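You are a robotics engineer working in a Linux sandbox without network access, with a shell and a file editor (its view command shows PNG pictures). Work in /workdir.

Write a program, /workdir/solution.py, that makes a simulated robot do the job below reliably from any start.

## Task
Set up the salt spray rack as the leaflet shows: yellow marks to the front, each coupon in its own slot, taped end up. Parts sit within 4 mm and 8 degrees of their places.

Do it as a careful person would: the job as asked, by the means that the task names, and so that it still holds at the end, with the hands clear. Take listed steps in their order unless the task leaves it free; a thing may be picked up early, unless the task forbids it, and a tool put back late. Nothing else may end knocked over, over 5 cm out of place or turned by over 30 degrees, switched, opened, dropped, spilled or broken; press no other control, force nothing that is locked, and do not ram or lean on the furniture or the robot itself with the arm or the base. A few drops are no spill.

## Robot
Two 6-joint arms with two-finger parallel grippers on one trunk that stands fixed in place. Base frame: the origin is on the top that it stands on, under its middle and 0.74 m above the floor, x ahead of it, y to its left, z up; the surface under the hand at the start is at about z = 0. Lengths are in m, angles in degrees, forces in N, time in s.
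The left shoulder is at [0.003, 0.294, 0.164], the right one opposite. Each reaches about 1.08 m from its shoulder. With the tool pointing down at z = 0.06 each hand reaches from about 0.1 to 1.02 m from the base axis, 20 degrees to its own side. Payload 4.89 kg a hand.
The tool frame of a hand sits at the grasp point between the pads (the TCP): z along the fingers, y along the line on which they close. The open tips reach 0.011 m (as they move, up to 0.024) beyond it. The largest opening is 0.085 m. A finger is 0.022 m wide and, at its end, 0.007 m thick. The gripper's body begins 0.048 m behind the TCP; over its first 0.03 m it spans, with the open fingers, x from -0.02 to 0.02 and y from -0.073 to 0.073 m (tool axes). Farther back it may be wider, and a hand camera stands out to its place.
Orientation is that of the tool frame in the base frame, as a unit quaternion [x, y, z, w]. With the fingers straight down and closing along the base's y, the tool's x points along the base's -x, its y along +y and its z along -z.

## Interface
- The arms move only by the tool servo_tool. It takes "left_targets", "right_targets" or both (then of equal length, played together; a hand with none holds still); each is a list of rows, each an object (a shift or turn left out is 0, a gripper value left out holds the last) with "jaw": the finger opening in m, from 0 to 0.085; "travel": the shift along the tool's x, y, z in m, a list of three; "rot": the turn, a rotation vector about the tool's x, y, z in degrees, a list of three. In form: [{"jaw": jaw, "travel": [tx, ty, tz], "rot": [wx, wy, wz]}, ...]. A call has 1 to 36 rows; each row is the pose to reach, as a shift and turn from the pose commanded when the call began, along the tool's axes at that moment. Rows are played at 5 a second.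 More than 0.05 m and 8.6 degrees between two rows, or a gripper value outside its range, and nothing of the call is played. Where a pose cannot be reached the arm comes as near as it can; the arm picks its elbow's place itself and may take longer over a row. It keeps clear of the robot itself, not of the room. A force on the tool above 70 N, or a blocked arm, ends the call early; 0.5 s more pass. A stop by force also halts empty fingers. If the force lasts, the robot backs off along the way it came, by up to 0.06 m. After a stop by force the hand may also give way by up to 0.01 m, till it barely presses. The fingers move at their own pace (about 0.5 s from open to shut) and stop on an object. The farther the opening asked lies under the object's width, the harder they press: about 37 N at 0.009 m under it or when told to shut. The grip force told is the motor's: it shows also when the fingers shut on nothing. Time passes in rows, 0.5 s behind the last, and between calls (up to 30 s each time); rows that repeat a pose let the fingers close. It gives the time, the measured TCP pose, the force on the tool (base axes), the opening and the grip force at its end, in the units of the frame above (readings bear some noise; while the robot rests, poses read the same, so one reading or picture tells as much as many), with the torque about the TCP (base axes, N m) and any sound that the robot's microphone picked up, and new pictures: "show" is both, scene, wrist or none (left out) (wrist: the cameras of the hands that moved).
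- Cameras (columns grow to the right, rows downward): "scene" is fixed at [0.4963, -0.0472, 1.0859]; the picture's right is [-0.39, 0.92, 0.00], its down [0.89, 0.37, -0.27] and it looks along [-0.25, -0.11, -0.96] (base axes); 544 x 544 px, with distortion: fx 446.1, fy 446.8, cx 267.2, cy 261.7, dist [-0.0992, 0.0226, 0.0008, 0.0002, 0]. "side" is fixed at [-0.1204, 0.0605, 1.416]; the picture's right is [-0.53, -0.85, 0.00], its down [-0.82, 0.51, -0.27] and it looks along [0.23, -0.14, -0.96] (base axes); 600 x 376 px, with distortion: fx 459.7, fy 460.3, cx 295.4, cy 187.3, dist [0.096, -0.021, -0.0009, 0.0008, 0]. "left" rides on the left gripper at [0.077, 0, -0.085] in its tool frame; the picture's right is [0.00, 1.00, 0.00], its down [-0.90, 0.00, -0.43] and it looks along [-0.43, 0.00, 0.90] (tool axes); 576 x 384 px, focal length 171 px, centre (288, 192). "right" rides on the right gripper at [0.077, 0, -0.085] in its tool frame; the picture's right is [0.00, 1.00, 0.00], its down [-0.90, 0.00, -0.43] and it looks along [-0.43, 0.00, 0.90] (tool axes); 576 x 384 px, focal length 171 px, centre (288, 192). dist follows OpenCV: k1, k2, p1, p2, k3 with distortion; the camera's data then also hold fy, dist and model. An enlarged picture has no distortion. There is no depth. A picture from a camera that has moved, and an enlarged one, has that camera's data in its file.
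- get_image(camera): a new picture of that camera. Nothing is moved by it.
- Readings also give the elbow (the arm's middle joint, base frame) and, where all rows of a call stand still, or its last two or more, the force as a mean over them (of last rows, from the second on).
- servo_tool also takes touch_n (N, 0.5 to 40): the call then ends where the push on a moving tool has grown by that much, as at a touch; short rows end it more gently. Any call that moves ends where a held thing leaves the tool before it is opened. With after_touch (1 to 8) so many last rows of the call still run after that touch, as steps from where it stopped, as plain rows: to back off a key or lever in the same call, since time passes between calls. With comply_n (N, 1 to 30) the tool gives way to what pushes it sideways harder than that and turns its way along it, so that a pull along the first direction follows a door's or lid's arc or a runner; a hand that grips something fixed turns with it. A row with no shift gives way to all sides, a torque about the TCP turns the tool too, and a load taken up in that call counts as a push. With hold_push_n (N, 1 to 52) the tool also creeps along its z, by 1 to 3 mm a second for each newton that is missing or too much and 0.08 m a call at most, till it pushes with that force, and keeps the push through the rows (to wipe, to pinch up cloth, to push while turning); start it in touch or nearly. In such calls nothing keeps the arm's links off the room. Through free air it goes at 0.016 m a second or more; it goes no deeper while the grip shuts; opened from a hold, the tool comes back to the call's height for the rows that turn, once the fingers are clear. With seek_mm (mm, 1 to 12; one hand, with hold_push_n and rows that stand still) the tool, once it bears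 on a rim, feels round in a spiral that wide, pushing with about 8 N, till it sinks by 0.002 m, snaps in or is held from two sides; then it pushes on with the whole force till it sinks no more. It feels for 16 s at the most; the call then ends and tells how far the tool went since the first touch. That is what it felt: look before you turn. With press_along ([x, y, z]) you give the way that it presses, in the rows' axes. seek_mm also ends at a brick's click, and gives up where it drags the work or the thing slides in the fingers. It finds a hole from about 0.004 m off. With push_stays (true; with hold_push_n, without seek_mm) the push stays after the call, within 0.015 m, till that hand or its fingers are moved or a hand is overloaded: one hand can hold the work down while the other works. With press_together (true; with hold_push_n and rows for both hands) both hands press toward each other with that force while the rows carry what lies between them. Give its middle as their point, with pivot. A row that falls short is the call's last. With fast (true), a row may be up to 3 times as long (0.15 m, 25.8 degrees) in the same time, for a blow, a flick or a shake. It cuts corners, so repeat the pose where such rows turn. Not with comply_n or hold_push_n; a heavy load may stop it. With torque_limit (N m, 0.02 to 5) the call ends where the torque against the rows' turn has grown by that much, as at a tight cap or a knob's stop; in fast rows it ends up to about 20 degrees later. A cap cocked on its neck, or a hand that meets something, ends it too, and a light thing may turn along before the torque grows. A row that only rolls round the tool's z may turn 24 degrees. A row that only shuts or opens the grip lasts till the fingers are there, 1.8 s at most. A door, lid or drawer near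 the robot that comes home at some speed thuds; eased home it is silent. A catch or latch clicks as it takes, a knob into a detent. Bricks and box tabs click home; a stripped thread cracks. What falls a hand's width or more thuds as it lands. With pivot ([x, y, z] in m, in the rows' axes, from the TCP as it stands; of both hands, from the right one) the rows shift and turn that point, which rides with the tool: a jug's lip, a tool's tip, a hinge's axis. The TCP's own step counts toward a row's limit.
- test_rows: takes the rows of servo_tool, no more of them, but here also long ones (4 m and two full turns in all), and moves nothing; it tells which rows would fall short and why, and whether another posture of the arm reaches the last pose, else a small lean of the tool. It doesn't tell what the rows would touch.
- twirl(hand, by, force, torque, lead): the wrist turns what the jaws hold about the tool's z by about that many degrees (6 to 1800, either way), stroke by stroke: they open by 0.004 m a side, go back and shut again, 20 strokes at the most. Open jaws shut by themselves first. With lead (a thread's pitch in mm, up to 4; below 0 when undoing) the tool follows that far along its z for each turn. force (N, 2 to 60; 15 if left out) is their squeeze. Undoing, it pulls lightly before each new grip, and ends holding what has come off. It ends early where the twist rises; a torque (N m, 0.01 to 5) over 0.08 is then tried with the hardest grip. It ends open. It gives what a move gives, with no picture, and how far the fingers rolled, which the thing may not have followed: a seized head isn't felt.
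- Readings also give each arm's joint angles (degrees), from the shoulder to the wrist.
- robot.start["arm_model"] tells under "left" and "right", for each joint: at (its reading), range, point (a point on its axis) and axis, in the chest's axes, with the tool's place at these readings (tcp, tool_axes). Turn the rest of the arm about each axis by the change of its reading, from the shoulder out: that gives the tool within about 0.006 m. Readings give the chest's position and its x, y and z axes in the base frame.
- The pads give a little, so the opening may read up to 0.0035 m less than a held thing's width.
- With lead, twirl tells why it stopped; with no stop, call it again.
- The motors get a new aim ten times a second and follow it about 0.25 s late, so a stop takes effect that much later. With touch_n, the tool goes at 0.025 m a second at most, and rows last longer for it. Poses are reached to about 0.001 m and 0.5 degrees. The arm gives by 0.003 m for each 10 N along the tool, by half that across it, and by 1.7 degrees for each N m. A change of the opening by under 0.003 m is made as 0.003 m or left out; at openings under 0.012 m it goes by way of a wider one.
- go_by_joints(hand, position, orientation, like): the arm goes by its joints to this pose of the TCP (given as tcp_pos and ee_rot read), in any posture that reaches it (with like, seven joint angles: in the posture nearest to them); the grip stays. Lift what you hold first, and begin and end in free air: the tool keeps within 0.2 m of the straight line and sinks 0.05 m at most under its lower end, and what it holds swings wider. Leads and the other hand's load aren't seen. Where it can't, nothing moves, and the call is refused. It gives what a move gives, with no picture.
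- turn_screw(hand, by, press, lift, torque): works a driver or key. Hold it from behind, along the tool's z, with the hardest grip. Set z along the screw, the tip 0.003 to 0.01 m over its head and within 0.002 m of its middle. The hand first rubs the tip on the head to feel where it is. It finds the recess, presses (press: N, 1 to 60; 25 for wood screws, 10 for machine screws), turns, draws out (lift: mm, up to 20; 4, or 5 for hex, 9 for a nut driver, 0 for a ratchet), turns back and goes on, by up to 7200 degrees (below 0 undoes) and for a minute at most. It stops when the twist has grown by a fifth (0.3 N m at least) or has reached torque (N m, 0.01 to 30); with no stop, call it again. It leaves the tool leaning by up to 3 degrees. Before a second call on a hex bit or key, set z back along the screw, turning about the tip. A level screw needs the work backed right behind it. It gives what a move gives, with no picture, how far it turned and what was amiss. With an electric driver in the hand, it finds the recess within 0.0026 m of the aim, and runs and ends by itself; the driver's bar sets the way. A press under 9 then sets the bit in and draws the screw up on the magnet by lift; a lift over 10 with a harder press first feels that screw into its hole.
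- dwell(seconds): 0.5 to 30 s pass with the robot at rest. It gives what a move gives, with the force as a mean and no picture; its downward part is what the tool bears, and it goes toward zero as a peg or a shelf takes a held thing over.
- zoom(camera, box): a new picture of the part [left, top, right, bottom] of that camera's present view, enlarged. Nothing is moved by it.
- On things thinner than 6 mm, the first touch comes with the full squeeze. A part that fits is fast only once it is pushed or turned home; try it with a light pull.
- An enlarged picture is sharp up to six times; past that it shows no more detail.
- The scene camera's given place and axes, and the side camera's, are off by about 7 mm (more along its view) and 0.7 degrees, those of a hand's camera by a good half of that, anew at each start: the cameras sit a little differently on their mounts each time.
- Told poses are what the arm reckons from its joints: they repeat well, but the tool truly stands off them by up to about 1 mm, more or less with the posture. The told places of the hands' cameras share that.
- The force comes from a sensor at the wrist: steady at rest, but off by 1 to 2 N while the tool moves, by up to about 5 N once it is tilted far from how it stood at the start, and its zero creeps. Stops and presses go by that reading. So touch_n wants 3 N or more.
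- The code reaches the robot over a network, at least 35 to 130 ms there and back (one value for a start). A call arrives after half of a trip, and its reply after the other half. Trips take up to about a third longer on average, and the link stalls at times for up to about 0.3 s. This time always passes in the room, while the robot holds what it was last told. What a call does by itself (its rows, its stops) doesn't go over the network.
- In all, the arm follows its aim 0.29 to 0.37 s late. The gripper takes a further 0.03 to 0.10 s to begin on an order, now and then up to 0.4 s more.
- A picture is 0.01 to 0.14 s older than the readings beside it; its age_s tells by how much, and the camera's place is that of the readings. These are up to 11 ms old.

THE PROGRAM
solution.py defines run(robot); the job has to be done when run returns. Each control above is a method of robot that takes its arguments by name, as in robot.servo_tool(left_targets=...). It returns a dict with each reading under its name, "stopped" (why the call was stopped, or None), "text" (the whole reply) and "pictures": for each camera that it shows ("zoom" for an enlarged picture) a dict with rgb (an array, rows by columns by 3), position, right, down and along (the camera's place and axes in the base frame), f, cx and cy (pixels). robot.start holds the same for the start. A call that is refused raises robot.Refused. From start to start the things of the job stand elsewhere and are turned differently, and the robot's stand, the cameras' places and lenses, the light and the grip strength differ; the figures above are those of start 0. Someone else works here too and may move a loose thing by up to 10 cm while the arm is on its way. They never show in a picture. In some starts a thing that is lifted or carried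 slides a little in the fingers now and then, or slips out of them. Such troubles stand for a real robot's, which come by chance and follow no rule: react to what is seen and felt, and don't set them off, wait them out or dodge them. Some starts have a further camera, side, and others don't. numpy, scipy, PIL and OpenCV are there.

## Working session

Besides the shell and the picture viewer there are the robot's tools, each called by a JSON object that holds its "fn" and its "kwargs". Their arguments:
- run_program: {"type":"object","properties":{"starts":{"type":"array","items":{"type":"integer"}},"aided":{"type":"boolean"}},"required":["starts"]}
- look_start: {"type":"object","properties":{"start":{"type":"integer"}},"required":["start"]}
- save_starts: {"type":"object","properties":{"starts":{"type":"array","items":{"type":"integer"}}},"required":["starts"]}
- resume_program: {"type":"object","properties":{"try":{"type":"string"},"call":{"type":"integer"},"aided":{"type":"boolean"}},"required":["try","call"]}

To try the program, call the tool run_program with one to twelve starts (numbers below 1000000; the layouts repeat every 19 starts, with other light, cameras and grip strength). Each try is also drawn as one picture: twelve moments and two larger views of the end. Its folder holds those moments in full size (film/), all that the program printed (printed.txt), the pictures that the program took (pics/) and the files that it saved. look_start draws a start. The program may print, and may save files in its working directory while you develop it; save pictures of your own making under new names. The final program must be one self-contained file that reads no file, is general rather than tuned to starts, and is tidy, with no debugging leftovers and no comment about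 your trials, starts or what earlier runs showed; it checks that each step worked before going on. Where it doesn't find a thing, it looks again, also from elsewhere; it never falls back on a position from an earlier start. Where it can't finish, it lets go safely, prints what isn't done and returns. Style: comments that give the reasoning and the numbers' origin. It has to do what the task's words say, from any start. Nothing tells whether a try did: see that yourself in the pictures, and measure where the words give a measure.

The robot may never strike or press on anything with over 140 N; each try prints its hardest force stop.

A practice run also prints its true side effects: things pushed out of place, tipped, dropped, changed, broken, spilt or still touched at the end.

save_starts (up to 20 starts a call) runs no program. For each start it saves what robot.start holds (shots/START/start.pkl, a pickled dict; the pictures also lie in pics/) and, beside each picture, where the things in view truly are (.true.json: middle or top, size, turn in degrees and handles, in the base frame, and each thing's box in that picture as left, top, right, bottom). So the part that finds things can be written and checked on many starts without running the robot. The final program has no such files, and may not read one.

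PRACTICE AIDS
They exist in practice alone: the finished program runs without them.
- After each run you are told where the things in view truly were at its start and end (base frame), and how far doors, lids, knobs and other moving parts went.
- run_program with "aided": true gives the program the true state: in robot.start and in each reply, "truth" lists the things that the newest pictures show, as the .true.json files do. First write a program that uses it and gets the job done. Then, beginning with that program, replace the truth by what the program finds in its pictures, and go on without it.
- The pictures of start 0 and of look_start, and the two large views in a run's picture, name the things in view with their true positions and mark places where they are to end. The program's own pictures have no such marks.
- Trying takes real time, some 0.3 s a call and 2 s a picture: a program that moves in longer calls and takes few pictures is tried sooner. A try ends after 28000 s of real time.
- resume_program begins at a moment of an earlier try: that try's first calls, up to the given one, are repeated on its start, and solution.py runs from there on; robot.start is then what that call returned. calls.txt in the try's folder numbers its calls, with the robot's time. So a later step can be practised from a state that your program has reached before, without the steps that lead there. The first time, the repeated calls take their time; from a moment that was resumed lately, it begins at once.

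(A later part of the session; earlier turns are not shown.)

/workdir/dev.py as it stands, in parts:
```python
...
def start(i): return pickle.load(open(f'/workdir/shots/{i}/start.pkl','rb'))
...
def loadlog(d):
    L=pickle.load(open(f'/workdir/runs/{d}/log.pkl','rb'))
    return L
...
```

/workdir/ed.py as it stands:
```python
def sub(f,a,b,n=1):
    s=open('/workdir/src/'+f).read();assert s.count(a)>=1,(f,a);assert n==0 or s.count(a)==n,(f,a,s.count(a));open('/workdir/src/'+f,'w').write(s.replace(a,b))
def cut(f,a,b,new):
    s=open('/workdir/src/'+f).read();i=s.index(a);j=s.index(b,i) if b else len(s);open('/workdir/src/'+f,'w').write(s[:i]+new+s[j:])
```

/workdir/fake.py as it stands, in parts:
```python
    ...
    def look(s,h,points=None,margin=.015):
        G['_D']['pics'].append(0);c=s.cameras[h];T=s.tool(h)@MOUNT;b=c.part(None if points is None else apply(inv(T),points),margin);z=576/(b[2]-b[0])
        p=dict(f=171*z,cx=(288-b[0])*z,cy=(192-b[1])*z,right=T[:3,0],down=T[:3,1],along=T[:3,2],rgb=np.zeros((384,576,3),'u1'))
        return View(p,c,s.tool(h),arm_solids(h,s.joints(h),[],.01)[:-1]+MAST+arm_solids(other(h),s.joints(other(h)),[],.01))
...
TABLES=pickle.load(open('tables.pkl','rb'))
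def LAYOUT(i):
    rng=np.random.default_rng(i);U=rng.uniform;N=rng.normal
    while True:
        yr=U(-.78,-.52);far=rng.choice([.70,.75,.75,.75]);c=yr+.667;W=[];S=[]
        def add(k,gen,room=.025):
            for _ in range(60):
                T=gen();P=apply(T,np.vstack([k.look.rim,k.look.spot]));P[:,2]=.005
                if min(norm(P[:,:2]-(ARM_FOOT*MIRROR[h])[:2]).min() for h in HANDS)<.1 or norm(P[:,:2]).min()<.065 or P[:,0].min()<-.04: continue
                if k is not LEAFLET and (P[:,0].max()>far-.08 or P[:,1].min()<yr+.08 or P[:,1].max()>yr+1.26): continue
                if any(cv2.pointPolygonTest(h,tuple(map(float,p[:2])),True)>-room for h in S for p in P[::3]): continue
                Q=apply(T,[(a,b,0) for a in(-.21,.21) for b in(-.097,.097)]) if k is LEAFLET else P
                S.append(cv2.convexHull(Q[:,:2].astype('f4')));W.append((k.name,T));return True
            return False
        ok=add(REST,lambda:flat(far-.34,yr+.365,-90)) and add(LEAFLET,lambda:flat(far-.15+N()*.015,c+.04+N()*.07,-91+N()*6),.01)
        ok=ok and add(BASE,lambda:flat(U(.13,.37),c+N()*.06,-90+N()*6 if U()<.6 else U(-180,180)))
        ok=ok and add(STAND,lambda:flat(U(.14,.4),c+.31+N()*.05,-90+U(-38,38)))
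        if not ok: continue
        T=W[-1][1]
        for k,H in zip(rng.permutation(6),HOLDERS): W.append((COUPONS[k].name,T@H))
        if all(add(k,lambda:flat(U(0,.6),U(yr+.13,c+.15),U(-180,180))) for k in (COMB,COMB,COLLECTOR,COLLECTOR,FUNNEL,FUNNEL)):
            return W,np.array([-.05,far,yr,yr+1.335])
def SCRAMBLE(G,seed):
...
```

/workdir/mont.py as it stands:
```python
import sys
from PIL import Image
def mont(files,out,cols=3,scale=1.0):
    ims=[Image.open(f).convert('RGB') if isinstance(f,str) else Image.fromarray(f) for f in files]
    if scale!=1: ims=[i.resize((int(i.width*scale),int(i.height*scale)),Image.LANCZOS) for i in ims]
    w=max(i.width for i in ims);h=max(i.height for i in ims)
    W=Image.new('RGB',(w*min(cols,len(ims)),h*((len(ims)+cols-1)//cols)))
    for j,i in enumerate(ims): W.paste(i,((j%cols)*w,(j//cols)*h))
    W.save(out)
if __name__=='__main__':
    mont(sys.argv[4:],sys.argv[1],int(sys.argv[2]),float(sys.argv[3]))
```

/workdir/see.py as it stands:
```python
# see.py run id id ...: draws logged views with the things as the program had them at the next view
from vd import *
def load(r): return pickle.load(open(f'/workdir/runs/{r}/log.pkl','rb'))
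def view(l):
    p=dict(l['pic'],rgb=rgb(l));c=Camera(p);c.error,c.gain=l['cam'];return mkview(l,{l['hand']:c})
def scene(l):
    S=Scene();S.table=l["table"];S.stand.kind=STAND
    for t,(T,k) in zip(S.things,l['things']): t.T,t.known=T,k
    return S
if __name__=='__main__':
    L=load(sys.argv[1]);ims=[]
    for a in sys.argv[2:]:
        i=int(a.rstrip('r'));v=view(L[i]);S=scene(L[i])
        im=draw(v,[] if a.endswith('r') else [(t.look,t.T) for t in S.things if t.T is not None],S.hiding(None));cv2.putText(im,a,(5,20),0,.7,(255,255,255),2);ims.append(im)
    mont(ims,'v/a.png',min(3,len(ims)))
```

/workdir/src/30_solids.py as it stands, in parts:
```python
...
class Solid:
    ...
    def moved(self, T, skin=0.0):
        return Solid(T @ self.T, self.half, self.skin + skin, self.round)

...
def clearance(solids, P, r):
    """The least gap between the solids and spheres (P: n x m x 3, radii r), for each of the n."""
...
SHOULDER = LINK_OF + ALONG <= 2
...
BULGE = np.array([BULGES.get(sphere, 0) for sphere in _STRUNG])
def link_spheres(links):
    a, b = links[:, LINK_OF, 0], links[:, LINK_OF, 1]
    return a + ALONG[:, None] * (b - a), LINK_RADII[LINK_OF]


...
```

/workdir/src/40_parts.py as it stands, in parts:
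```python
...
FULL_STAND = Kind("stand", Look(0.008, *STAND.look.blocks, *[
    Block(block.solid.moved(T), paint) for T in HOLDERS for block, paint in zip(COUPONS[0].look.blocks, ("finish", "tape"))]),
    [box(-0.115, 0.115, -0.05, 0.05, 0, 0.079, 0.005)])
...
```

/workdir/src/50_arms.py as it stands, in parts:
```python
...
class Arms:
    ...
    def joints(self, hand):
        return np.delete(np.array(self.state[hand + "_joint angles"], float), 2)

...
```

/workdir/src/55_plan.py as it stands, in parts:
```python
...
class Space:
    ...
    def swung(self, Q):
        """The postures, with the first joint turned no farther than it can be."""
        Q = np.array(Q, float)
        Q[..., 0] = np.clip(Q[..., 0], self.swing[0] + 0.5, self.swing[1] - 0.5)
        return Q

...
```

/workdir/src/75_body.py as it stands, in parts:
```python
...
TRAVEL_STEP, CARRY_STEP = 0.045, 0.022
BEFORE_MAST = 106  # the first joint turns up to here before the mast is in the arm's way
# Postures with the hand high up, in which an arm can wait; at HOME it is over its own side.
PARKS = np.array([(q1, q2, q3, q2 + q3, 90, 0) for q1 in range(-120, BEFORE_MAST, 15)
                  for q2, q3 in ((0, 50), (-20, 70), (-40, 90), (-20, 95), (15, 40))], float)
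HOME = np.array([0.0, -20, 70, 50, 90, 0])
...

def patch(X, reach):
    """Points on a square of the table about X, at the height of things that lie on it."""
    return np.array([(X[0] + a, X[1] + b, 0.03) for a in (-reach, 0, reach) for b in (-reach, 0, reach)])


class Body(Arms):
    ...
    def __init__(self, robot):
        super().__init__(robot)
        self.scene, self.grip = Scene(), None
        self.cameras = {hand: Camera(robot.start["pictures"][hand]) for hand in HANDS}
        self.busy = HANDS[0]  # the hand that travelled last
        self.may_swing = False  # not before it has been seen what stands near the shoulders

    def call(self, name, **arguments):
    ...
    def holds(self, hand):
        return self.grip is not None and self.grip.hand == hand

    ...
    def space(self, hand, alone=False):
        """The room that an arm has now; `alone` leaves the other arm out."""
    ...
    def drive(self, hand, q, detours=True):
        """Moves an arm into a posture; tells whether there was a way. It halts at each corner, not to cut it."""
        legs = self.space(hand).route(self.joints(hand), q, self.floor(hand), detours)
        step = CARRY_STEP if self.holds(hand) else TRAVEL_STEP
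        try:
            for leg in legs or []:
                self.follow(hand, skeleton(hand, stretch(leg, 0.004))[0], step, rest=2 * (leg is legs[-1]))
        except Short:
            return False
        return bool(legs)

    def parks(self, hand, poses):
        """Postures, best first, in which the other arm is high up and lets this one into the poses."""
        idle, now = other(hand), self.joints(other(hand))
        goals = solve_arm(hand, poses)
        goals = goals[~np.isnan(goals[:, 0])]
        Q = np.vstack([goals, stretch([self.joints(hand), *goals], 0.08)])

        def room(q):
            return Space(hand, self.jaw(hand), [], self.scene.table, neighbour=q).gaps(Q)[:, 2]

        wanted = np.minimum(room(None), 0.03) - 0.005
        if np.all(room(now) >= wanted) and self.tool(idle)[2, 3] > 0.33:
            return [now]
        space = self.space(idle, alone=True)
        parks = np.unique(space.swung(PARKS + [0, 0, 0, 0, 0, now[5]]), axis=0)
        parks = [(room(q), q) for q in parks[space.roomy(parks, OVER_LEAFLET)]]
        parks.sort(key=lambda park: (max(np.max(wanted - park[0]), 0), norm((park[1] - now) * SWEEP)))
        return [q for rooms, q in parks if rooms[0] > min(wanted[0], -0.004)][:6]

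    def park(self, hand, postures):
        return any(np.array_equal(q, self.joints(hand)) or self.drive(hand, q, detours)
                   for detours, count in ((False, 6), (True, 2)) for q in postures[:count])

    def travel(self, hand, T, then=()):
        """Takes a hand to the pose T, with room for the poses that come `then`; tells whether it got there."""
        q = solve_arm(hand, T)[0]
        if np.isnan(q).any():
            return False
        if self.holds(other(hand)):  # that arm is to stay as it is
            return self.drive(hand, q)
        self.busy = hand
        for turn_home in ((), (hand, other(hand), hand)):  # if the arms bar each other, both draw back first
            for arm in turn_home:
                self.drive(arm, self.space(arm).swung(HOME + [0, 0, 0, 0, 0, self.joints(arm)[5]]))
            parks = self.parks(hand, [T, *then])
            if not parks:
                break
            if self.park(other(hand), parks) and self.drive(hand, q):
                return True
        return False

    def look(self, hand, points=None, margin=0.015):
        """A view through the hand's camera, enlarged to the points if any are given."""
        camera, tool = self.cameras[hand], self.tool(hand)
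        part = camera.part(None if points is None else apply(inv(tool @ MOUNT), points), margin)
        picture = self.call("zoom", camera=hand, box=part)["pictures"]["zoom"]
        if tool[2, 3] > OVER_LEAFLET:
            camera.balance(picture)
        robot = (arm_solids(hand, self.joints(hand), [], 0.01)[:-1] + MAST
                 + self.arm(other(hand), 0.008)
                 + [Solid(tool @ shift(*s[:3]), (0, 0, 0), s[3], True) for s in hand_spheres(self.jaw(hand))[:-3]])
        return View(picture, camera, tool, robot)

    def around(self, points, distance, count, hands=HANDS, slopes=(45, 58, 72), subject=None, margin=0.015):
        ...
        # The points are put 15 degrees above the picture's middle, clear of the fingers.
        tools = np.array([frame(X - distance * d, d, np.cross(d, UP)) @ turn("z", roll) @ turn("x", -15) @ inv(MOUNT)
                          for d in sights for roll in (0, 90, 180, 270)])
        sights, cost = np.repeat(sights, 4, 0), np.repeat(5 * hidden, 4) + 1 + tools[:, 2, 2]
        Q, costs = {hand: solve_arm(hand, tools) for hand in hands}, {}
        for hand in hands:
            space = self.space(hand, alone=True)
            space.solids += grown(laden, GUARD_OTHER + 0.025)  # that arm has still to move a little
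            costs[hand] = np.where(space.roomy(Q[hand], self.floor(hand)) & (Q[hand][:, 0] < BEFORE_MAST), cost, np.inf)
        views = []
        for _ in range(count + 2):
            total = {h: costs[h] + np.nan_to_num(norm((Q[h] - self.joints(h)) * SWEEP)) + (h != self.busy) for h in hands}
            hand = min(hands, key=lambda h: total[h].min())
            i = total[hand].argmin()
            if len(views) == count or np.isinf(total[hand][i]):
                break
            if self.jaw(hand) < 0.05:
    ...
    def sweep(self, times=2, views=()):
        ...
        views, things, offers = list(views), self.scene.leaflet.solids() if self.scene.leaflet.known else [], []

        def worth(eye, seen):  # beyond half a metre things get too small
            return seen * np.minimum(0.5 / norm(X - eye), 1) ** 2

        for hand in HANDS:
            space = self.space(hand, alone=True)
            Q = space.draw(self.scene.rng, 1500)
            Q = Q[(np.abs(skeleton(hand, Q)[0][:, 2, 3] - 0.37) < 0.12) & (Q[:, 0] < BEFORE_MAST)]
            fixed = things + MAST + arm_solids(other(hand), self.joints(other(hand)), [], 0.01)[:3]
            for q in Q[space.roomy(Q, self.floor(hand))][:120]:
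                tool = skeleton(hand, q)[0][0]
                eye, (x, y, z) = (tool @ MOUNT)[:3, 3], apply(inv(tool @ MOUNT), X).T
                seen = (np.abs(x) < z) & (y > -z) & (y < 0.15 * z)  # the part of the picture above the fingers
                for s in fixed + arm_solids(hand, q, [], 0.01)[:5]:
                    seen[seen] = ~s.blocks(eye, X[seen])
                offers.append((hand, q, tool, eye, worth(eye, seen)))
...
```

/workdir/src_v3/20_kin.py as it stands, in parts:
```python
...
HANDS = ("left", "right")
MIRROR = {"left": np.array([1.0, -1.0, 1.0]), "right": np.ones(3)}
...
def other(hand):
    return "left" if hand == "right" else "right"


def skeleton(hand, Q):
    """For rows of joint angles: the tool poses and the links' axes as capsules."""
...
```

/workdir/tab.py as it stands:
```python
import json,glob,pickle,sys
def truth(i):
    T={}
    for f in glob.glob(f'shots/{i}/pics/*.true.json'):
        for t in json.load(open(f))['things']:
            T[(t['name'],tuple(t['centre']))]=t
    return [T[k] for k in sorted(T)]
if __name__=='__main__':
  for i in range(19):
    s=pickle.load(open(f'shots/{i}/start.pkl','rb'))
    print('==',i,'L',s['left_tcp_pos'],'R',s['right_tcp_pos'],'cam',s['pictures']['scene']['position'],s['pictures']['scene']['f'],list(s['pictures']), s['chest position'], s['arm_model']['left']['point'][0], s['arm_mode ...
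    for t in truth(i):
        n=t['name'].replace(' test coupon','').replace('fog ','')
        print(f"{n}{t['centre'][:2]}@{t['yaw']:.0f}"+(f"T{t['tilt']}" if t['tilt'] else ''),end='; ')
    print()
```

```bash
cd /workdir && python3 - <<'E'
from ed import *
sub('75_body.py','''PARKS = np.array([(q1, q2, q3, q2 + q3, 90, 0) for q1 in range(-120, BEFORE_MAST, 15)
                  for q2, q3 in ((0, 50), (-20, 70), (-40, 90), (-20, 95), (15, 40))], float)''',
'''PARKS = np.array([(q1, q2, q3, q2 + q3, 90, 0) for q1 in range(-150, BEFORE_MAST, 15)
                  for q2, q3 in ((0, 50), (0, 25), (-20, 70), (-40, 90), (-20, 95), (15, 40))], float)''')
sub('75_body.py','''def patch(X, reach):''','''def in_front(hand, Q):
    """Which postures have the hand well before the mast or on its own side; behind it, the hand gets hemmed in."""
    X = skeleton(hand, Q)[0][:, :3, 3] * MIRROR[hand]
    return (Q[:, 0] < BEFORE_MAST) & ((X[:, 0] > 0.03) | (X[:, 1] < -0.1))


def patch(X, reach):''')
sub('75_body.py','''& (Q[hand][:, 0] < BEFORE_MAST), cost''','''& in_front(hand, Q[hand]), cost''')
sub('75_body.py','''& (Q[:, 0] < BEFORE_MAST)]''','''& in_front(hand, Q)]''')
sub('75_body.py','''        self.busy = HANDS[0]  # the hand that travelled last
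''','''        self.busy = HANDS[0]  # the hand that travelled last
        self.trail = []  # the hands that were driven, each with the posture that it came from
''')
sub('75_body.py','''        step = CARRY_STEP if self.holds(hand) else TRAVEL_STEP
        try:''','''        step = CARRY_STEP if self.holds(hand) else TRAVEL_STEP
        if legs:
            self.trail.append((hand, self.joints(hand)))
        try:''')
cut('75_body.py','''        self.busy = hand
        for turn_home''','''    def look(self''','''        self.busy = hand
        parks = self.parks(hand, [T, *then])
        if not parks:
            return False
        if self.park(other(hand), parks) and self.drive(hand, q):
            return True
        self.draw_back(hand)
        return self.park(other(hand), self.parks(hand, [T, *then])) and self.drive(hand, q)

    def draw_back(self, first):
        """Takes both arms HOME. Where they bar each other, they go back the way that they came."""
        def home(hand):
            return self.drive(hand, self.space(hand).swung(HOME + [0, 0, 0, 0, 0, self.joints(hand)[5]]))

        for hand, q in self.trail[:-5:-1]:
            first_home = home(first)
            if home(other(first)) and (first_home or home(first)):
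                break
            self.drive(hand, q)

''')
sub('75_body.py','''        """Postures, best first, in which the other arm is high up and lets this one into the poses."""''',
'''        """Postures, best first, in which the other arm is high up and lets this one into the poses.

        It has to do so for the first two; for later ones it can still be moved."""''')
sub('75_body.py','''        return [q for rooms, q in parks if rooms[0] > min(wanted[0], -0.004)][:6]''',
'''        return [q for rooms, q in parks if np.all((rooms > np.minimum(wanted, -0.004))[:min(len(goals), 2)])][:6]''')
s=open('fake.py').read()
s=s.replace("yr=U(-.78,-.52);far=rng.choice([.70,.75,.75,.75]);c=yr+.667","_,far,yr,_=TABLES[i%19];c=yr+.667;q=np.delete(start(i%19)['left_joint angles'],2)")
s=s.replace("for h in HANDS)<.1 or","for h in HANDS)<.105 or")
s=s.replace("        T=W[-1][1]\n","        T=W[-1][1]\n        Ls,rs=link_spheres(skeleton('left',q)[1])\n        if clearance([s.moved(T) for s in FULL_STAND.solids],Ls[:,SHOULDER],(rs+BULGE)[SHOULDER])[0]<0: continue\n")
open('fake.py','w').write(s)
E
./mk.sh devtail.py; export OMP_NUM_THREADS=1; nohup python3 fake.py $(seq 100 159) > v/rand2.txt 2>&1 &
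```

```text
2294 solution.py
```

{"fn": "run_program", "kwargs": {"starts": [19,28,33,36,21,35], "aided": true}}

```text
start 19: the program ran to its end; ended at 851 s after 483 calls; force stops 0; side effects: none; picture: runs/020_start19/film.png
truly, at the start (base frame, m): salt rack base middle [0.234, -0.136, 0.017], turned -88.0 degrees; brass test coupon middle [0.189, 0.184, 0.042], turned -54.0 degrees; black test coupon middle [0.086, 0.21, 0.042], turned -54.0 degrees; red test coupon middle [0.237, 0.118, 0.042], turned -54.0 degrees; green test coupon middle [0.182, 0.078, 0.042], turned -54.0 degrees; nickel test coupon middle [0.141, 0.25, 0.042], turned -54.0 degrees; purple test coupon middle [0.134, 0.144, 0.042], turned -54.0 degrees; slotted comb middle [0.26, -0.638, 0.013], turned -72.0 degrees; fog collector middle [0.502, -0.52, 0.038], turned -63.0 degrees; fog funnel middle [0.383, -0.165, 0.036], turned 0.0 degrees; slotted comb middle [0.001, -0.135, 0.013], turned -27.0 degrees; fog collector middle [0.24, -0.415, 0.038], turned 141.0 degrees; leaflet middle [0.567, -0.088, 0.133], turned -90.0 degrees; funnel rest middle [0.36, -0.41, 0.017], turned -90.0 degrees
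truly, at the end (base frame, m): salt rack base middle [0.234, -0.136, 0.017], turned -88.0 degrees; brass test coupon middle [0.213, -0.092, 0.058], turned -88.0 degrees; black test coupon middle [0.242, -0.091, 0.058], turned -88.0 degrees; red test coupon middle [0.273, -0.091, 0.058], turned -88.0 degrees; green test coupon middle [0.216, -0.181, 0.058], turned -88.0 degrees; nickel test coupon middle [0.246, -0.18, 0.058], turned -88.0 degrees; purple test coupon middle [0.276, -0.179, 0.058], turned -88.0 degrees; slotted comb middle [0.235, -0.181, 0.031], turned -88.0 degrees; fog collector middle [0.229, -0.011, 0.056], turned 29.0 degrees; fog funnel middle [0.239, -0.26, 0.103], turned -15.0 degrees; slotted comb middle [0.232, -0.092, 0.031], turned -88.0 degrees; fog collector middle [0.239, -0.261, 0.056], turned 159.0 degrees; fog funnel middle [0.229, -0.01, 0.103], turned -95.0 degrees; coupon stand middle [0.161, 0.164, 0.01], turned -54.0 degrees
The rack is set up.

start 28: the program ran to its end; ended at 858 s after 456 calls; force stops 0; side effects: none; picture: runs/020_start28/film.png
truly, at the start (base frame, m): salt rack base middle [0.163, 0.013, 0.017], turned 101.0 degrees; brass test coupon middle [0.249, 0.337, 0.042], turned -80.0 degrees; black test coupon middle [0.168, 0.406, 0.042], turned -80.0 degrees; red test coupon middle [0.263, 0.256, 0.042], turned -80.0 degrees; green test coupon middle [0.196, 0.244, 0.042], turned -80.0 degrees; nickel test coupon middle [0.235, 0.417, 0.042], turned -80.0 degrees; purple test coupon middle [0.182, 0.325, 0.042], turned -80.0 degrees; slotted comb middle [0.382, -0.021, 0.013], turned 7.0 degrees; fog collector middle [0.114, -0.306, 0.038], turned 139.0 degrees; fog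 funnel middle [0.499, -0.202, 0.036], turned -86.0 degrees; slotted comb middle [0.267, -0.384, 0.013], turned 56.0 degrees; fog collector middle [0.344, -0.142, 0.038], turned -38.0 degrees; fog funnel middle [0.356, -0.242, 0.036], turned 51.0 degrees; leaflet middle [0.6, 0.15, 0.133], turned -95.0 degrees; funnel rest middle [0.41, -0.26, 0.017], turned -90.0 degrees; coupon stand middle [0.216, 0.331, 0.01], turned -80.0 degrees
truly, at the end (base frame, m): salt rack base middle [0.163, 0.013, 0.017], turned 101.0 degrees; brass test coupon middle [0.191, -0.027, 0.058], turned -79.0 degrees; black test coupon middle [0.161, -0.031, 0.058], turned -79.0 degrees; red test coupon middle [0.132, -0.037, 0.058], turned 101.0 degrees; green test coupon middle [0.175, 0.06, 0.058], turned -79.0 degrees; nickel test coupon middle [0.145, 0.055, 0.058], turned -79.0 degrees; purple test coupon middle [0.116, 0.049, 0.058], turned -79.0 degrees; slotted comb middle [0.172, -0.03, 0.031], turned 101.0 degrees; fog collector middle [0.14, 0.135, 0.056], turned 14.0 degrees; fog funnel middle [0.14, 0.136, 0.103], turned -26.0 degrees; slotted comb middle [0.156, 0.057, 0.031], turned 101.0 degrees; fog collector middle [0.187, -0.11, 0.056], turned -28.0 degrees; fog funnel middle [0.187, -0.109, 0.103], turned 96.0 degrees; leaflet middle [0.6, 0.15, 0.133], turned -95.0 degrees
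The rack is set up.

start 33: the program ran to its end; ended at 955 s after 502 calls; force stops 0; side effects: none; picture: runs/020_start33/film.png
truly, at the start (base frame, m): salt rack base middle [0.152, 0.186, 0.017], turned 4.0 degrees; brass test coupon middle [0.281, 0.452, 0.042], turned -84.0 degrees; black test coupon middle [0.205, 0.526, 0.042], turned -84.0 degrees; red test coupon middle [0.29, 0.37, 0.042], turned -84.0 degrees; green test coupon middle [0.222, 0.363, 0.042], turned -84.0 degrees; nickel test coupon middle [0.273, 0.533, 0.042], turned -84.0 degrees; purple test coupon middle [0.213, 0.445, 0.042], turned -84.0 degrees; slotted comb middle [0.149, -0.162, 0.013], turned -86.0 degrees; fog collector middle [0.233, -0.008, 0.038], turned -62.0 degrees; fog funnel middle [0.313, -0.255, 0.036], turned -74.0 degrees; slotted comb middle [0.379, -0.069, 0.013], turned 45.0 degrees; fog collector middle [0.418, -0.235, 0.038], turned -55.0 degrees; fog funnel middle [0.306, -0.402, 0.036], turned 114.0 degrees; leaflet middle [0.562, 0.089, 0.133], turned -91.0 degrees; coupon stand middle [0.247, 0.448, 0.01], turned -84.0 degrees; funnel rest middle [0.267, -0.202, 0.017], turned -85.0 degrees
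truly, at the end (base frame, m): salt rack base middle [0.152, 0.186, 0.017], turned 4.0 degrees; brass test coupon middle [0.109, 0.164, 0.058], turned 4.0 degrees; black test coupon middle [0.107, 0.194, 0.058], turned 4.0 degrees; red test coupon middle [0.104, 0.224, 0.058], turned -176.0 degrees; green test coupon middle [0.197, 0.169, 0.058], turned -176.0 degrees; nickel test coupon middle [0.195, 0.199, 0.058], turned 4.0 degrees; purple test coupon middle [0.192, 0.229, 0.058], turned -176.0 degrees; slotted comb middle [0.108, 0.183, 0.031], turned 4.0 degrees; fog collector middle [0.276, 0.195, 0.056], turned -59.0 degrees; fog funnel middle [0.276, 0.194, 0.103], turned -29.0 degrees; slotted comb middle [0.196, 0.189, 0.031], turned 4.0 degrees; fog collector middle [0.026, 0.178, 0.056], turned -112.0 degrees; fog funnel middle [0.026, 0.177, 0.103], turned 99.0 degrees
The rack is set up.

start 36: the program ran to its end; ended at 1386 s after 732 calls; force stops 0; side effects: none; picture: runs/020_start36/film.png
truly, at the start (base frame, m): salt rack base middle [0.171, 0.245, 0.017], turned 5.0 degrees; brass test coupon middle [0.426, 0.477, 0.042], turned -114.0 degrees; black test coupon middle [0.398, 0.579, 0.042], turned -114.0 degrees; red test coupon middle [0.393, 0.402, 0.042], turned -114.0 degrees; green test coupon middle [0.331, 0.429, 0.042], turned -114.0 degrees; nickel test coupon middle [0.46, 0.551, 0.042], turned -114.0 degrees; purple test coupon middle [0.364, 0.504, 0.042], turned -114.0 degrees; slotted comb middle [0.287, -0.24, 0.013], turned -101.0 degrees; fog collector middle [0.259, -0.01, 0.038], turned -143.0 degrees; fog funnel middle [0.137, 0.074, 0.036], turned -53.0 degrees; slotted comb middle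 [0.019, -0.116, 0.013], turned 135.0 degrees; fog collector middle [0.272, -0.114, 0.038], turned 41.0 degrees; fog funnel middle [0.315, 0.074, 0.036], turned 10.0 degrees; leaflet middle [0.6, 0.037, 0.133], turned -88.0 degrees; funnel rest middle [0.41, -0.16, 0.017], turned -90.0 degrees; coupon stand middle [0.395, 0.49, 0.01], turned -114.0 degrees
truly, at the end (base frame, m): salt rack base middle [0.171, 0.245, 0.017], turned 5.0 degrees; brass test coupon middle [0.128, 0.221, 0.058], turned 5.0 degrees; black test coupon middle [0.126, 0.251, 0.058], turned 5.0 degrees; red test coupon middle [0.124, 0.281, 0.058], turned -175.0 degrees; green test coupon middle [0.217, 0.229, 0.058], turned -175.0 degrees; nickel test coupon middle [0.215, 0.259, 0.058], turned 5.0 degrees; purple test coupon middle [0.212, 0.289, 0.058], turned -175.0 degrees; slotted comb middle [0.215, 0.249, 0.031], turned 5.0 degrees; fog collector middle [0.047, 0.234, 0.056], turned -123.0 degrees; fog funnel middle [0.007, 0.063, 0.017], turned -71.0 degrees; slotted comb middle [0.127, 0.241, 0.031], turned 5.0 degrees; fog collector middle [0.296, 0.257, 0.056], turned -179.0 degrees; fog funnel middle [0.295, 0.256, 0.103], turned 24.0 degrees
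Trouble: there is no funnel that can be taken.
Trouble: there is no funnel that can be taken.
Trouble: there is no funnel that can be taken.
Trouble: there is no funnel that can be taken.
Trouble: there is no funnel that can be taken.
Trouble: there is no funnel that can be taken.
Trouble: there is no funnel that can be taken.
Trouble: there is no funnel that can be taken.
Trouble: there is no funnel that can be taken.
Trouble: there is no funnel that can be taken.
Trouble: there is no funnel that can be taken.
Trouble: there is no funnel that can be taken.
Trouble: there is no funnel that can be taken.
Not in place: funnel.

start 21: the program ran to its end; ended at 892 s after 486 calls; force stops 0; side effects: none; picture: runs/020_start21/film.png
truly, at the start (base frame, m): salt rack base middle [0.315, 0.005, 0.017], turned -101.0 degrees; brass test coupon middle [0.175, 0.208, 0.042], turned -90.0 degrees; black test coupon middle [0.107, 0.29, 0.042], turned -90.0 degrees; red test coupon middle [0.174, 0.126, 0.042], turned -90.0 degrees; green test coupon middle [0.106, 0.126, 0.042], turned -90.0 degrees; nickel test coupon middle [0.175, 0.29, 0.042], turned -90.0 degrees; purple test coupon middle [0.107, 0.208, 0.042], turned -90.0 degrees; slotted comb middle [0.108, -0.092, 0.013], turned -47.0 degrees; fog collector middle [0.315, -0.482, 0.038], turned -43.0 degrees; fog funnel middle [0.252, -0.285, 0.036], turned 166.0 degrees; slotted comb middle [0.13, -0.279, 0.013], turned -141.0 degrees; fog collector middle [0.523, -0.262, 0.038], turned 70.0 degrees; fog funnel middle [0.456, -0.407, 0.036], turned 35.0 degrees; leaflet middle [0.549, 0.081, 0.133], turned -94.0 degrees; funnel rest middle [0.36, -0.31, 0.017], turned -90.0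 degrees
truly, at the end (base frame, m): salt rack base middle [0.315, 0.005, 0.017], turned -101.0 degrees; brass test coupon middle [0.305, 0.052, 0.058], turned -101.0 degrees; black test coupon middle [0.334, 0.046, 0.058], turned -101.0 degrees; red test coupon middle [0.364, 0.041, 0.058], turned -101.0 degrees; green test coupon middle [0.288, -0.034, 0.058], turned -101.0 degrees; nickel test coupon middle [0.317, -0.039, 0.058], turned -101.0 degrees; purple test coupon middle [0.347, -0.045, 0.058], turned -101.0 degrees; slotted comb middle [0.307, -0.038, 0.031], turned -101.0 degrees; fog collector middle [0.339, 0.127, 0.056], turned 51.0 degrees; fog funnel middle [0.292, -0.118, 0.103], turned -179.0 degrees; slotted comb middle [0.324, 0.048, 0.031], turned -101.0 degrees; fog collector middle [0.292, -0.118, 0.056], turned 103.0 degrees; fog funnel middle [0.339, 0.127, 0.103], turned 95.0 degrees; funnel rest middle [0.36, -0.31, 0.017], turned -90.0 degrees
The rack is set up.

start 35: the program ran to its end; ended at 876 s after 499 calls; force stops 0; side effects: none; picture: runs/020_start35/film.png
truly, at the start (base frame, m): salt rack base middle [0.365, -0.048, 0.017], turned -86.0 degrees; brass test coupon middle [0.203, 0.221, 0.042], turned -69.0 degrees; black test coupon middle [0.111, 0.273, 0.042], turned -69.0 degrees; red test coupon middle [0.232, 0.144, 0.042], turned -69.0 degrees; green test coupon middle [0.169, 0.12, 0.042], turned -69.0 degrees; nickel test coupon middle [0.175, 0.297, 0.042], turned -69.0 degrees; purple test coupon middle [0.14, 0.197, 0.042], turned -69.0 degrees; slotted comb middle [0.288, -0.344, 0.013], turned -166.0 degrees; fog collector middle [0.485, -0.331, 0.038], turned -124.0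 degrees; fog funnel middle [0.403, -0.565, 0.036], turned 163.0 degrees; slotted comb middle [0.078, -0.117, 0.013], turned -142.0 degrees; fog collector middle [0.184, -0.416, 0.038], turned 0.0 degrees; fog funnel middle [0.507, -0.45, 0.036], turned -8.0 degrees; leaflet middle [0.591, -0.049, 0.133], turned -83.0 degrees; funnel rest middle [0.41, -0.36, 0.017], turned -90.0 degrees
truly, at the end (base frame, m): salt rack base middle [0.365, -0.048, 0.017], turned -86.0 degrees; brass test coupon middle [0.342, -0.006, 0.058], turned -86.0 degrees; black test coupon middle [0.372, -0.004, 0.058], turned 94.0 degrees; red test coupon middle [0.402, -0.003, 0.058], turned -86.0 degrees; green test coupon middle [0.348, -0.094, 0.058], turned -86.0 degrees; nickel test coupon middle [0.378, -0.091, 0.058], turned 94.0 degrees; purple test coupon middle [0.408, -0.09, 0.058], turned -86.0 degrees; slotted comb middle [0.361, -0.005, 0.031], turned -86.0 degrees; fog collector middle [0.374, -0.173, 0.056], turned -104.0 degrees; fog funnel middle [0.355, 0.076, 0.103], turned -92.0 degrees; slotted comb middle [0.368, -0.093, 0.031], turned -86.0 degrees; fog collector middle [0.356, 0.076, 0.056], turned -86.0 degrees; fog funnel middle [0.375, -0.173, 0.103], turned 37.0 degrees
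The rack is set up.
```

```bash
cd /workdir && cat an.sh lg.sh; grep -n "funnel" runs/020_start36/log.txt | sed -n 3,60p | cut -c1-190; cat v/rand2.txt | awk '{print $1,$3,$4}' | tr '\n' ';' ; grep -E "Not in" v/rand2.txt | cut -c1-300
```

```text
#!/bin/bash
# an.sh RUN...: the unusual lines of logs
for r in "$@"; do echo "== $r"; grep -E "TROUBLE|STOP|HEARD|GONE|SLID|NOT |FAILED|REPLAN|DETOUR|ASIDE|TOUCH|NO ROUTE|search |witness|judge False|END|Error|insert (False|True short by (1[0-9]|[2-9][0-9]))" runs/$r/log.txt | sed 's/\[[0-9]*, [0-9]*, [0-9]*, [0-9]*, [0-9]*[0-9, ]*\]/[..]/; s/  */ /g' | cut -c1-${W:-125}; done
#!/bin/bash
# lg.sh run from to: the log without routine lines
grep -v "refit -> .* ok" runs/$1/log.txt | sed 's/\[[0-9]*, [0-9]*, [0-9]*, [0-9]*, [0-9]*[0-9, ]*\]/[..]/' | awk -v a=${2:-0} -v b=${3:-99999} '$1+0>=a && $1+0<=b && $1 ~ /^[0-9]/' | cut -c1-${W:-150}
25:          funnel True [136, 76, 36] tilt 0 yaw 1 ERR [-1.   1.6  0. ] true tilt 0 yaw -53
26:          funnel True [315, 75, 36] tilt 0 yaw 2 ERR [-0.1  1.4  0. ] true tilt 0 yaw 10
199: 856.2  pick funnel right cost 0.3 g0 w56 lean 0/0  call 485
200: 860.9   refit -> funnel ok 0.67 [134] [315, 74, 36] tilt 0 yaw 0 ERR [-0.5  0.4 -0.4] true tilt 0 yaw 10 
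201: 872.0   refit -> funnel ok 0.64 [134, 135] [314, 75, 36] tilt 0 yaw 0 ERR [-0.6  0.5 -0.2] true tilt 0 yaw 10 
203: 876.4  put funnel  call 501
209: 897.7   refit -> funnel ok 0.69 [140] [294, 256, 103] tilt 0 yaw 0 ERR [-0.6  0.5 -0.3] true tilt 0 yaw 24 
212: 897.7  pick funnel right cost 0.3 g0 w56 lean 0/0  call 516
213: 903.5   GONE ['funnel'] [141]
214: 903.5   refit -> funnel FAILED 0.00 [142] [136, 76, 36] tilt 0 yaw 1 ERR [129.   12.6  19. ] true tilt 69 yaw -71 
216: 903.5  search funnel call 521
217: 918.0   find -> funnel True 0.54 [143, 144, 145] [7, 64, 18] tilt 68 yaw 99 ERR [-0.1  1.   0.5] true tilt 69 yaw -71 [3s]
218: 918.0   inspect funnel
219: 931.9    find -> funnel True 0.59 [146, 147, 148] [6, 64, 17] tilt 69 yaw 99 ERR [-0.6  0.7 -0.1] true tilt 69 yaw -71 
220: 931.9    refit -> funnel ok 0.57 [146, 147, 148] [6, 64, 17] tilt 69 yaw 99 ERR [-0.6  0.7 -0.1] true tilt 69 yaw -71 
223: 931.9  detour -> funnel None 
224: 931.9  TROUBLE there is no funnel that can be taken
226: 938.6  search funnel call 537
227: 954.8   find -> funnel True 0.55 [149, 150, 151] [6, 64, 17] tilt 69 yaw 99 ERR [-0.6  0.6 -0.1] true tilt 69 yaw -71 [2s]
228: 954.8   inspect funnel
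229: 968.7    find -> funnel True 0.56 [152, 153, 154] [7, 63, 16] tilt 69 yaw 99 ERR [-0.2  0.4 -0.6] true tilt 69 yaw -71 
230: 968.7    refit -> funnel ok 0.57 [152, 153, 154] [7, 63, 16] tilt 69 yaw 99 ERR [-0.2  0.4 -0.6] true tilt 69 yaw -71 
233: 968.7  detour -> funnel None 
234: 968.7  TROUBLE there is no funnel that can be taken
236: 975.4  search funnel call 554
237: 987.3   find -> funnel True 0.58 [155, 156, 157] [7, 64, 17] tilt 69 yaw 99 ERR [-0.5  0.7 -0.1] true tilt 69 yaw -71 [3s]
238: 987.3   inspect funnel
239:1005.0    find -> funnel True 0.53 [158, 159, 160] [7, 64, 17] tilt 69 yaw 99 ERR [-0.2  0.5  0.2] true tilt 69 yaw -71 
240:1005.0    refit -> funnel ok 0.52 [158, 159, 160] [7, 64, 17] tilt 69 yaw 99 ERR [-0.2  0.5  0.2] true tilt 69 yaw -71 
243:1005.0  detour -> funnel None 
244:1005.0  TROUBLE there is no funnel that can be taken
246:1011.9  search funnel call 569
247:1021.1   find -> funnel True 0.56 [161, 162, 163] [7, 64, 16] tilt 69 yaw 99 ERR [-0.4  0.6 -0.5] true tilt 69 yaw -71 [3s]
248:1021.1   inspect funnel
249:1034.6    find -> funnel True 0.60 [164, 165, 166] [7, 63, 16] tilt 69 yaw 99 ERR [-0.4  0.  -0.8] true tilt 69 yaw -71 [2s]
250:1034.6    refit -> funnel ok 0.58 [164, 165, 166] [7, 63, 16] tilt 69 yaw 99 ERR [-0.4  0.  -0.8] true tilt 69 yaw -71 
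253:1034.6  detour -> funnel None 
254:1034.6  TROUBLE there is no funnel that can be taken
256:1041.6  search funnel call 583
257:1051.8   find -> funnel True 0.55 [167, 168, 169] [7, 64, 17] tilt 69 yaw 99 ERR [-0.5  0.7 -0. ] true tilt 69 yaw -71 [3s]
258:1051.8   inspect funnel
259:1065.7    find -> funnel True 0.53 [170, 171, 172] [7, 63, 16] tilt 69 yaw 99 ERR [-0.3  0.1 -0.7] true tilt 69 yaw -71 
260:1065.7    refit -> funnel ok 0.53 [170, 171, 172] [7, 63, 16] tilt 69 yaw 99 ERR [-0.3  0.1 -0.7] true tilt 69 yaw -71 
263:1065.7  detour -> funnel None 
264:1065.7  TROUBLE there is no funnel that can be taken
266:1072.4  search funnel call 597
267:1093.9   find -> funnel True 0.56 [173, 174, 175] [6, 64, 17] tilt 69 yaw 99 ERR [-0.6  0.5 -0.3] true tilt 69 yaw -71 [3s]
268:1093.9   inspect funnel
269:1107.7    find -> funnel True 0.51 [176, 177, 178] [7, 63, 17] tilt 69 yaw 99 ERR [-0.2  0.2 -0.3] true tilt 69 yaw -71 
270:1107.7    refit -> funnel ok 0.49 [176, 177, 178] [7, 63, 17] tilt 69 yaw 99 ERR [-0.3  0.2 -0.3] true tilt 69 yaw -71 
273:1107.7  detour -> funnel None 
274:1107.7  TROUBLE there is no funnel that can be taken
276:1114.0  search funnel call 615
277:1135.9   find -> funnel True 0.56 [179, 180, 181] [6, 63, 17] tilt 69 yaw 99 ERR [-0.6  0.5 -0.3] true tilt 69 yaw -71 [2s]
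278:1135.9   inspect funnel
279:1149.7    find -> funnel True 0.55 [182, 183, 184] [7, 63, 16] tilt 69 yaw 99 ERR [-0.3  0.3 -0.6] true tilt 69 yaw -71 
280:1149.7    refit -> funnel ok 0.55 [182, 183, 184] [7, 63, 16] tilt 69 yaw 99 ERR [-0.3  0.3 -0.6] true tilt 69 yaw -71 
283:1149.7  detour -> funnel None 
101 14s 470;100 16s 521;103 13s 449;102 17s 467;105 16s 494;104 19s 476;107 21s 434;106 27s 458;108 77s 475;109 104s 463;110 54s 476;111 35s 517;112 104s 514;114 75s 523;115 26s 431;116 32s 523;117 33s 525;118 25s 496;119 25s 448;120 29s 509;121 25s 488;122 28s 471;123 34s 504;124 22s 429;125 31s 513;126 25s 449;127 21s 442;128 74s 497;129 21s 482;130 27s 455;131 22s 470;132 27s 501;133 271s 674;134 14s 479;135 21s 521;136 23s 488;137 15s 418;138 18s 514;116 0 32s 523 comb:l1.7 {'Trouble: there is no comb that can be taken.': 14, 'Not in place: comb, red, purple, black, nickel, brass, green, collector, collector, funnel, funnel.': 1} []
135 0 21s 521 comb:l1.8 {'Trouble: there is no comb that can be taken.': 14, 'Not in place: comb, red, purple, black, nickel, brass, green, collector, collector, funnel, funnel.': 1} []
```

```bash
cd /workdir && python3 - <<'E'
from dev import *
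L=loadlog('020_start36');last=None
for i,l in enumerate(L[:150]):
    f=sorted((tuple(np.round(x['centre'],3)),x['tilt']) for x in l['truth'].get('funnel',[]) if x['centre'][0]<.2)
    if f and f!=last: print(i,l['call'],l['hand'],l['T'][:3,3].round(3),f);last=f
    elif i>128: print(i,l['call'],l['hand'],l['T'][:3,3].round(3),bool(f))
E
./lg.sh 020_start36 850 920; sed -n '514,523p' runs/020_start36/calls.txt | cut -c1-250; python3 see.py 020_start36 141r 146r 147r 148r
```

```text
0 3 left [0.17  0.683 0.4  ] [((np.float64(0.137), np.float64(0.074), np.float64(0.036)), 0)]
129 473 right [0.294 0.254 0.126] True
130 474 right [0.294 0.254 0.126] True
131 478 right [0.292 0.255 0.108] True
132 485 right [0.286 0.247 0.123] True
133 489 right [0.315 0.075 0.124] True
134 490 right [0.315 0.075 0.124] True
135 498 right [0.315 0.074 0.074] True
136 501 right [0.314 0.074 0.114] True
137 504 right [0.296 0.257 0.18 ] True
138 505 right [0.296 0.257 0.18 ] True
139 509 right [0.294 0.257 0.176] True
140 516 right [0.294 0.256 0.181] True
141 520 right [0.137 0.075 0.124] [((np.float64(0.007), np.float64(0.063), np.float64(0.017)), 68)]
142 521 right [0.137 0.075 0.124] [((np.float64(0.007), np.float64(0.063), np.float64(0.017)), 69)]
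143 523 right [0.121 0.085 0.279] True
144 527 right [0.063 0.128 0.263] True
145 529 right [0.145 0.165 0.264] True
146 531 right [0.069 0.138 0.136] True
147 533 right [0.078 0.132 0.136] True
148 535 right [0.075 0.105 0.149] True
149 539 right [0.114 0.08  0.255] True
 853.2   insert True short by 6.7 call 482
 856.2   judge True [-0.2 -0.  -0.7] 0.2
 856.2  put -> filled [2s]
 856.2  pick funnel right cost 0.3 g0 w56 lean 0/0  call 485
 876.4   held 0.57 [136]  [-0.1  0.5  0. ] [-0.4 -0.1 -0.1]  [-0.5 -0.2  0.1] true tilt 0 yaw 9
 876.4  put funnel  call 501
 881.2   held 0.62 [137]  [-0.  0.  0.] [-0. -0. -0.]  [-0.8  0.5 -0.2] true tilt 1 yaw 24
 881.2   GONE ['comb'] [138]
 886.1   held 0.64 [139]  [0. 0. 0.] [ 0.  0. -0.]  [-0.5 -0.4 -0.7] true tilt 0 yaw 24
 894.7   insert True short by 7.7 call 513
 897.7   judge True [-0.2 -0.1  0.7] 0.4
 897.7  put -> filled 
 897.7  pick funnel right cost 0.3 g0 w56 lean 0/0  call 516
 903.5   GONE ['funnel'] [141]
 903.5   refit -> funnel FAILED 0.00 [142] [136, 76, 36] tilt 0 yaw 1 ERR [129.   12.6  19. ] true tilt 69 yaw -71 
 903.5  pick -> REPLAN 
 903.5  search funnel call 521
 918.0   find -> funnel True 0.54 [143, 144, 145] [7, 64, 18] tilt 68 yaw 99 ERR [-0.1  1.   0.5] true tilt 69 yaw -71 [3s]
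 918.0   inspect funnel
514 896.0 s servo_tool
515 897.7 s servo_tool
516 897.7 s zoom
517 899.0 s servo_tool
518 901.1 s servo_tool
519 903.5 s servo_tool
520 903.5 s zoom
521 903.8 s zoom
522 907.0 s servo_tool
523 907.0 s zoom
```

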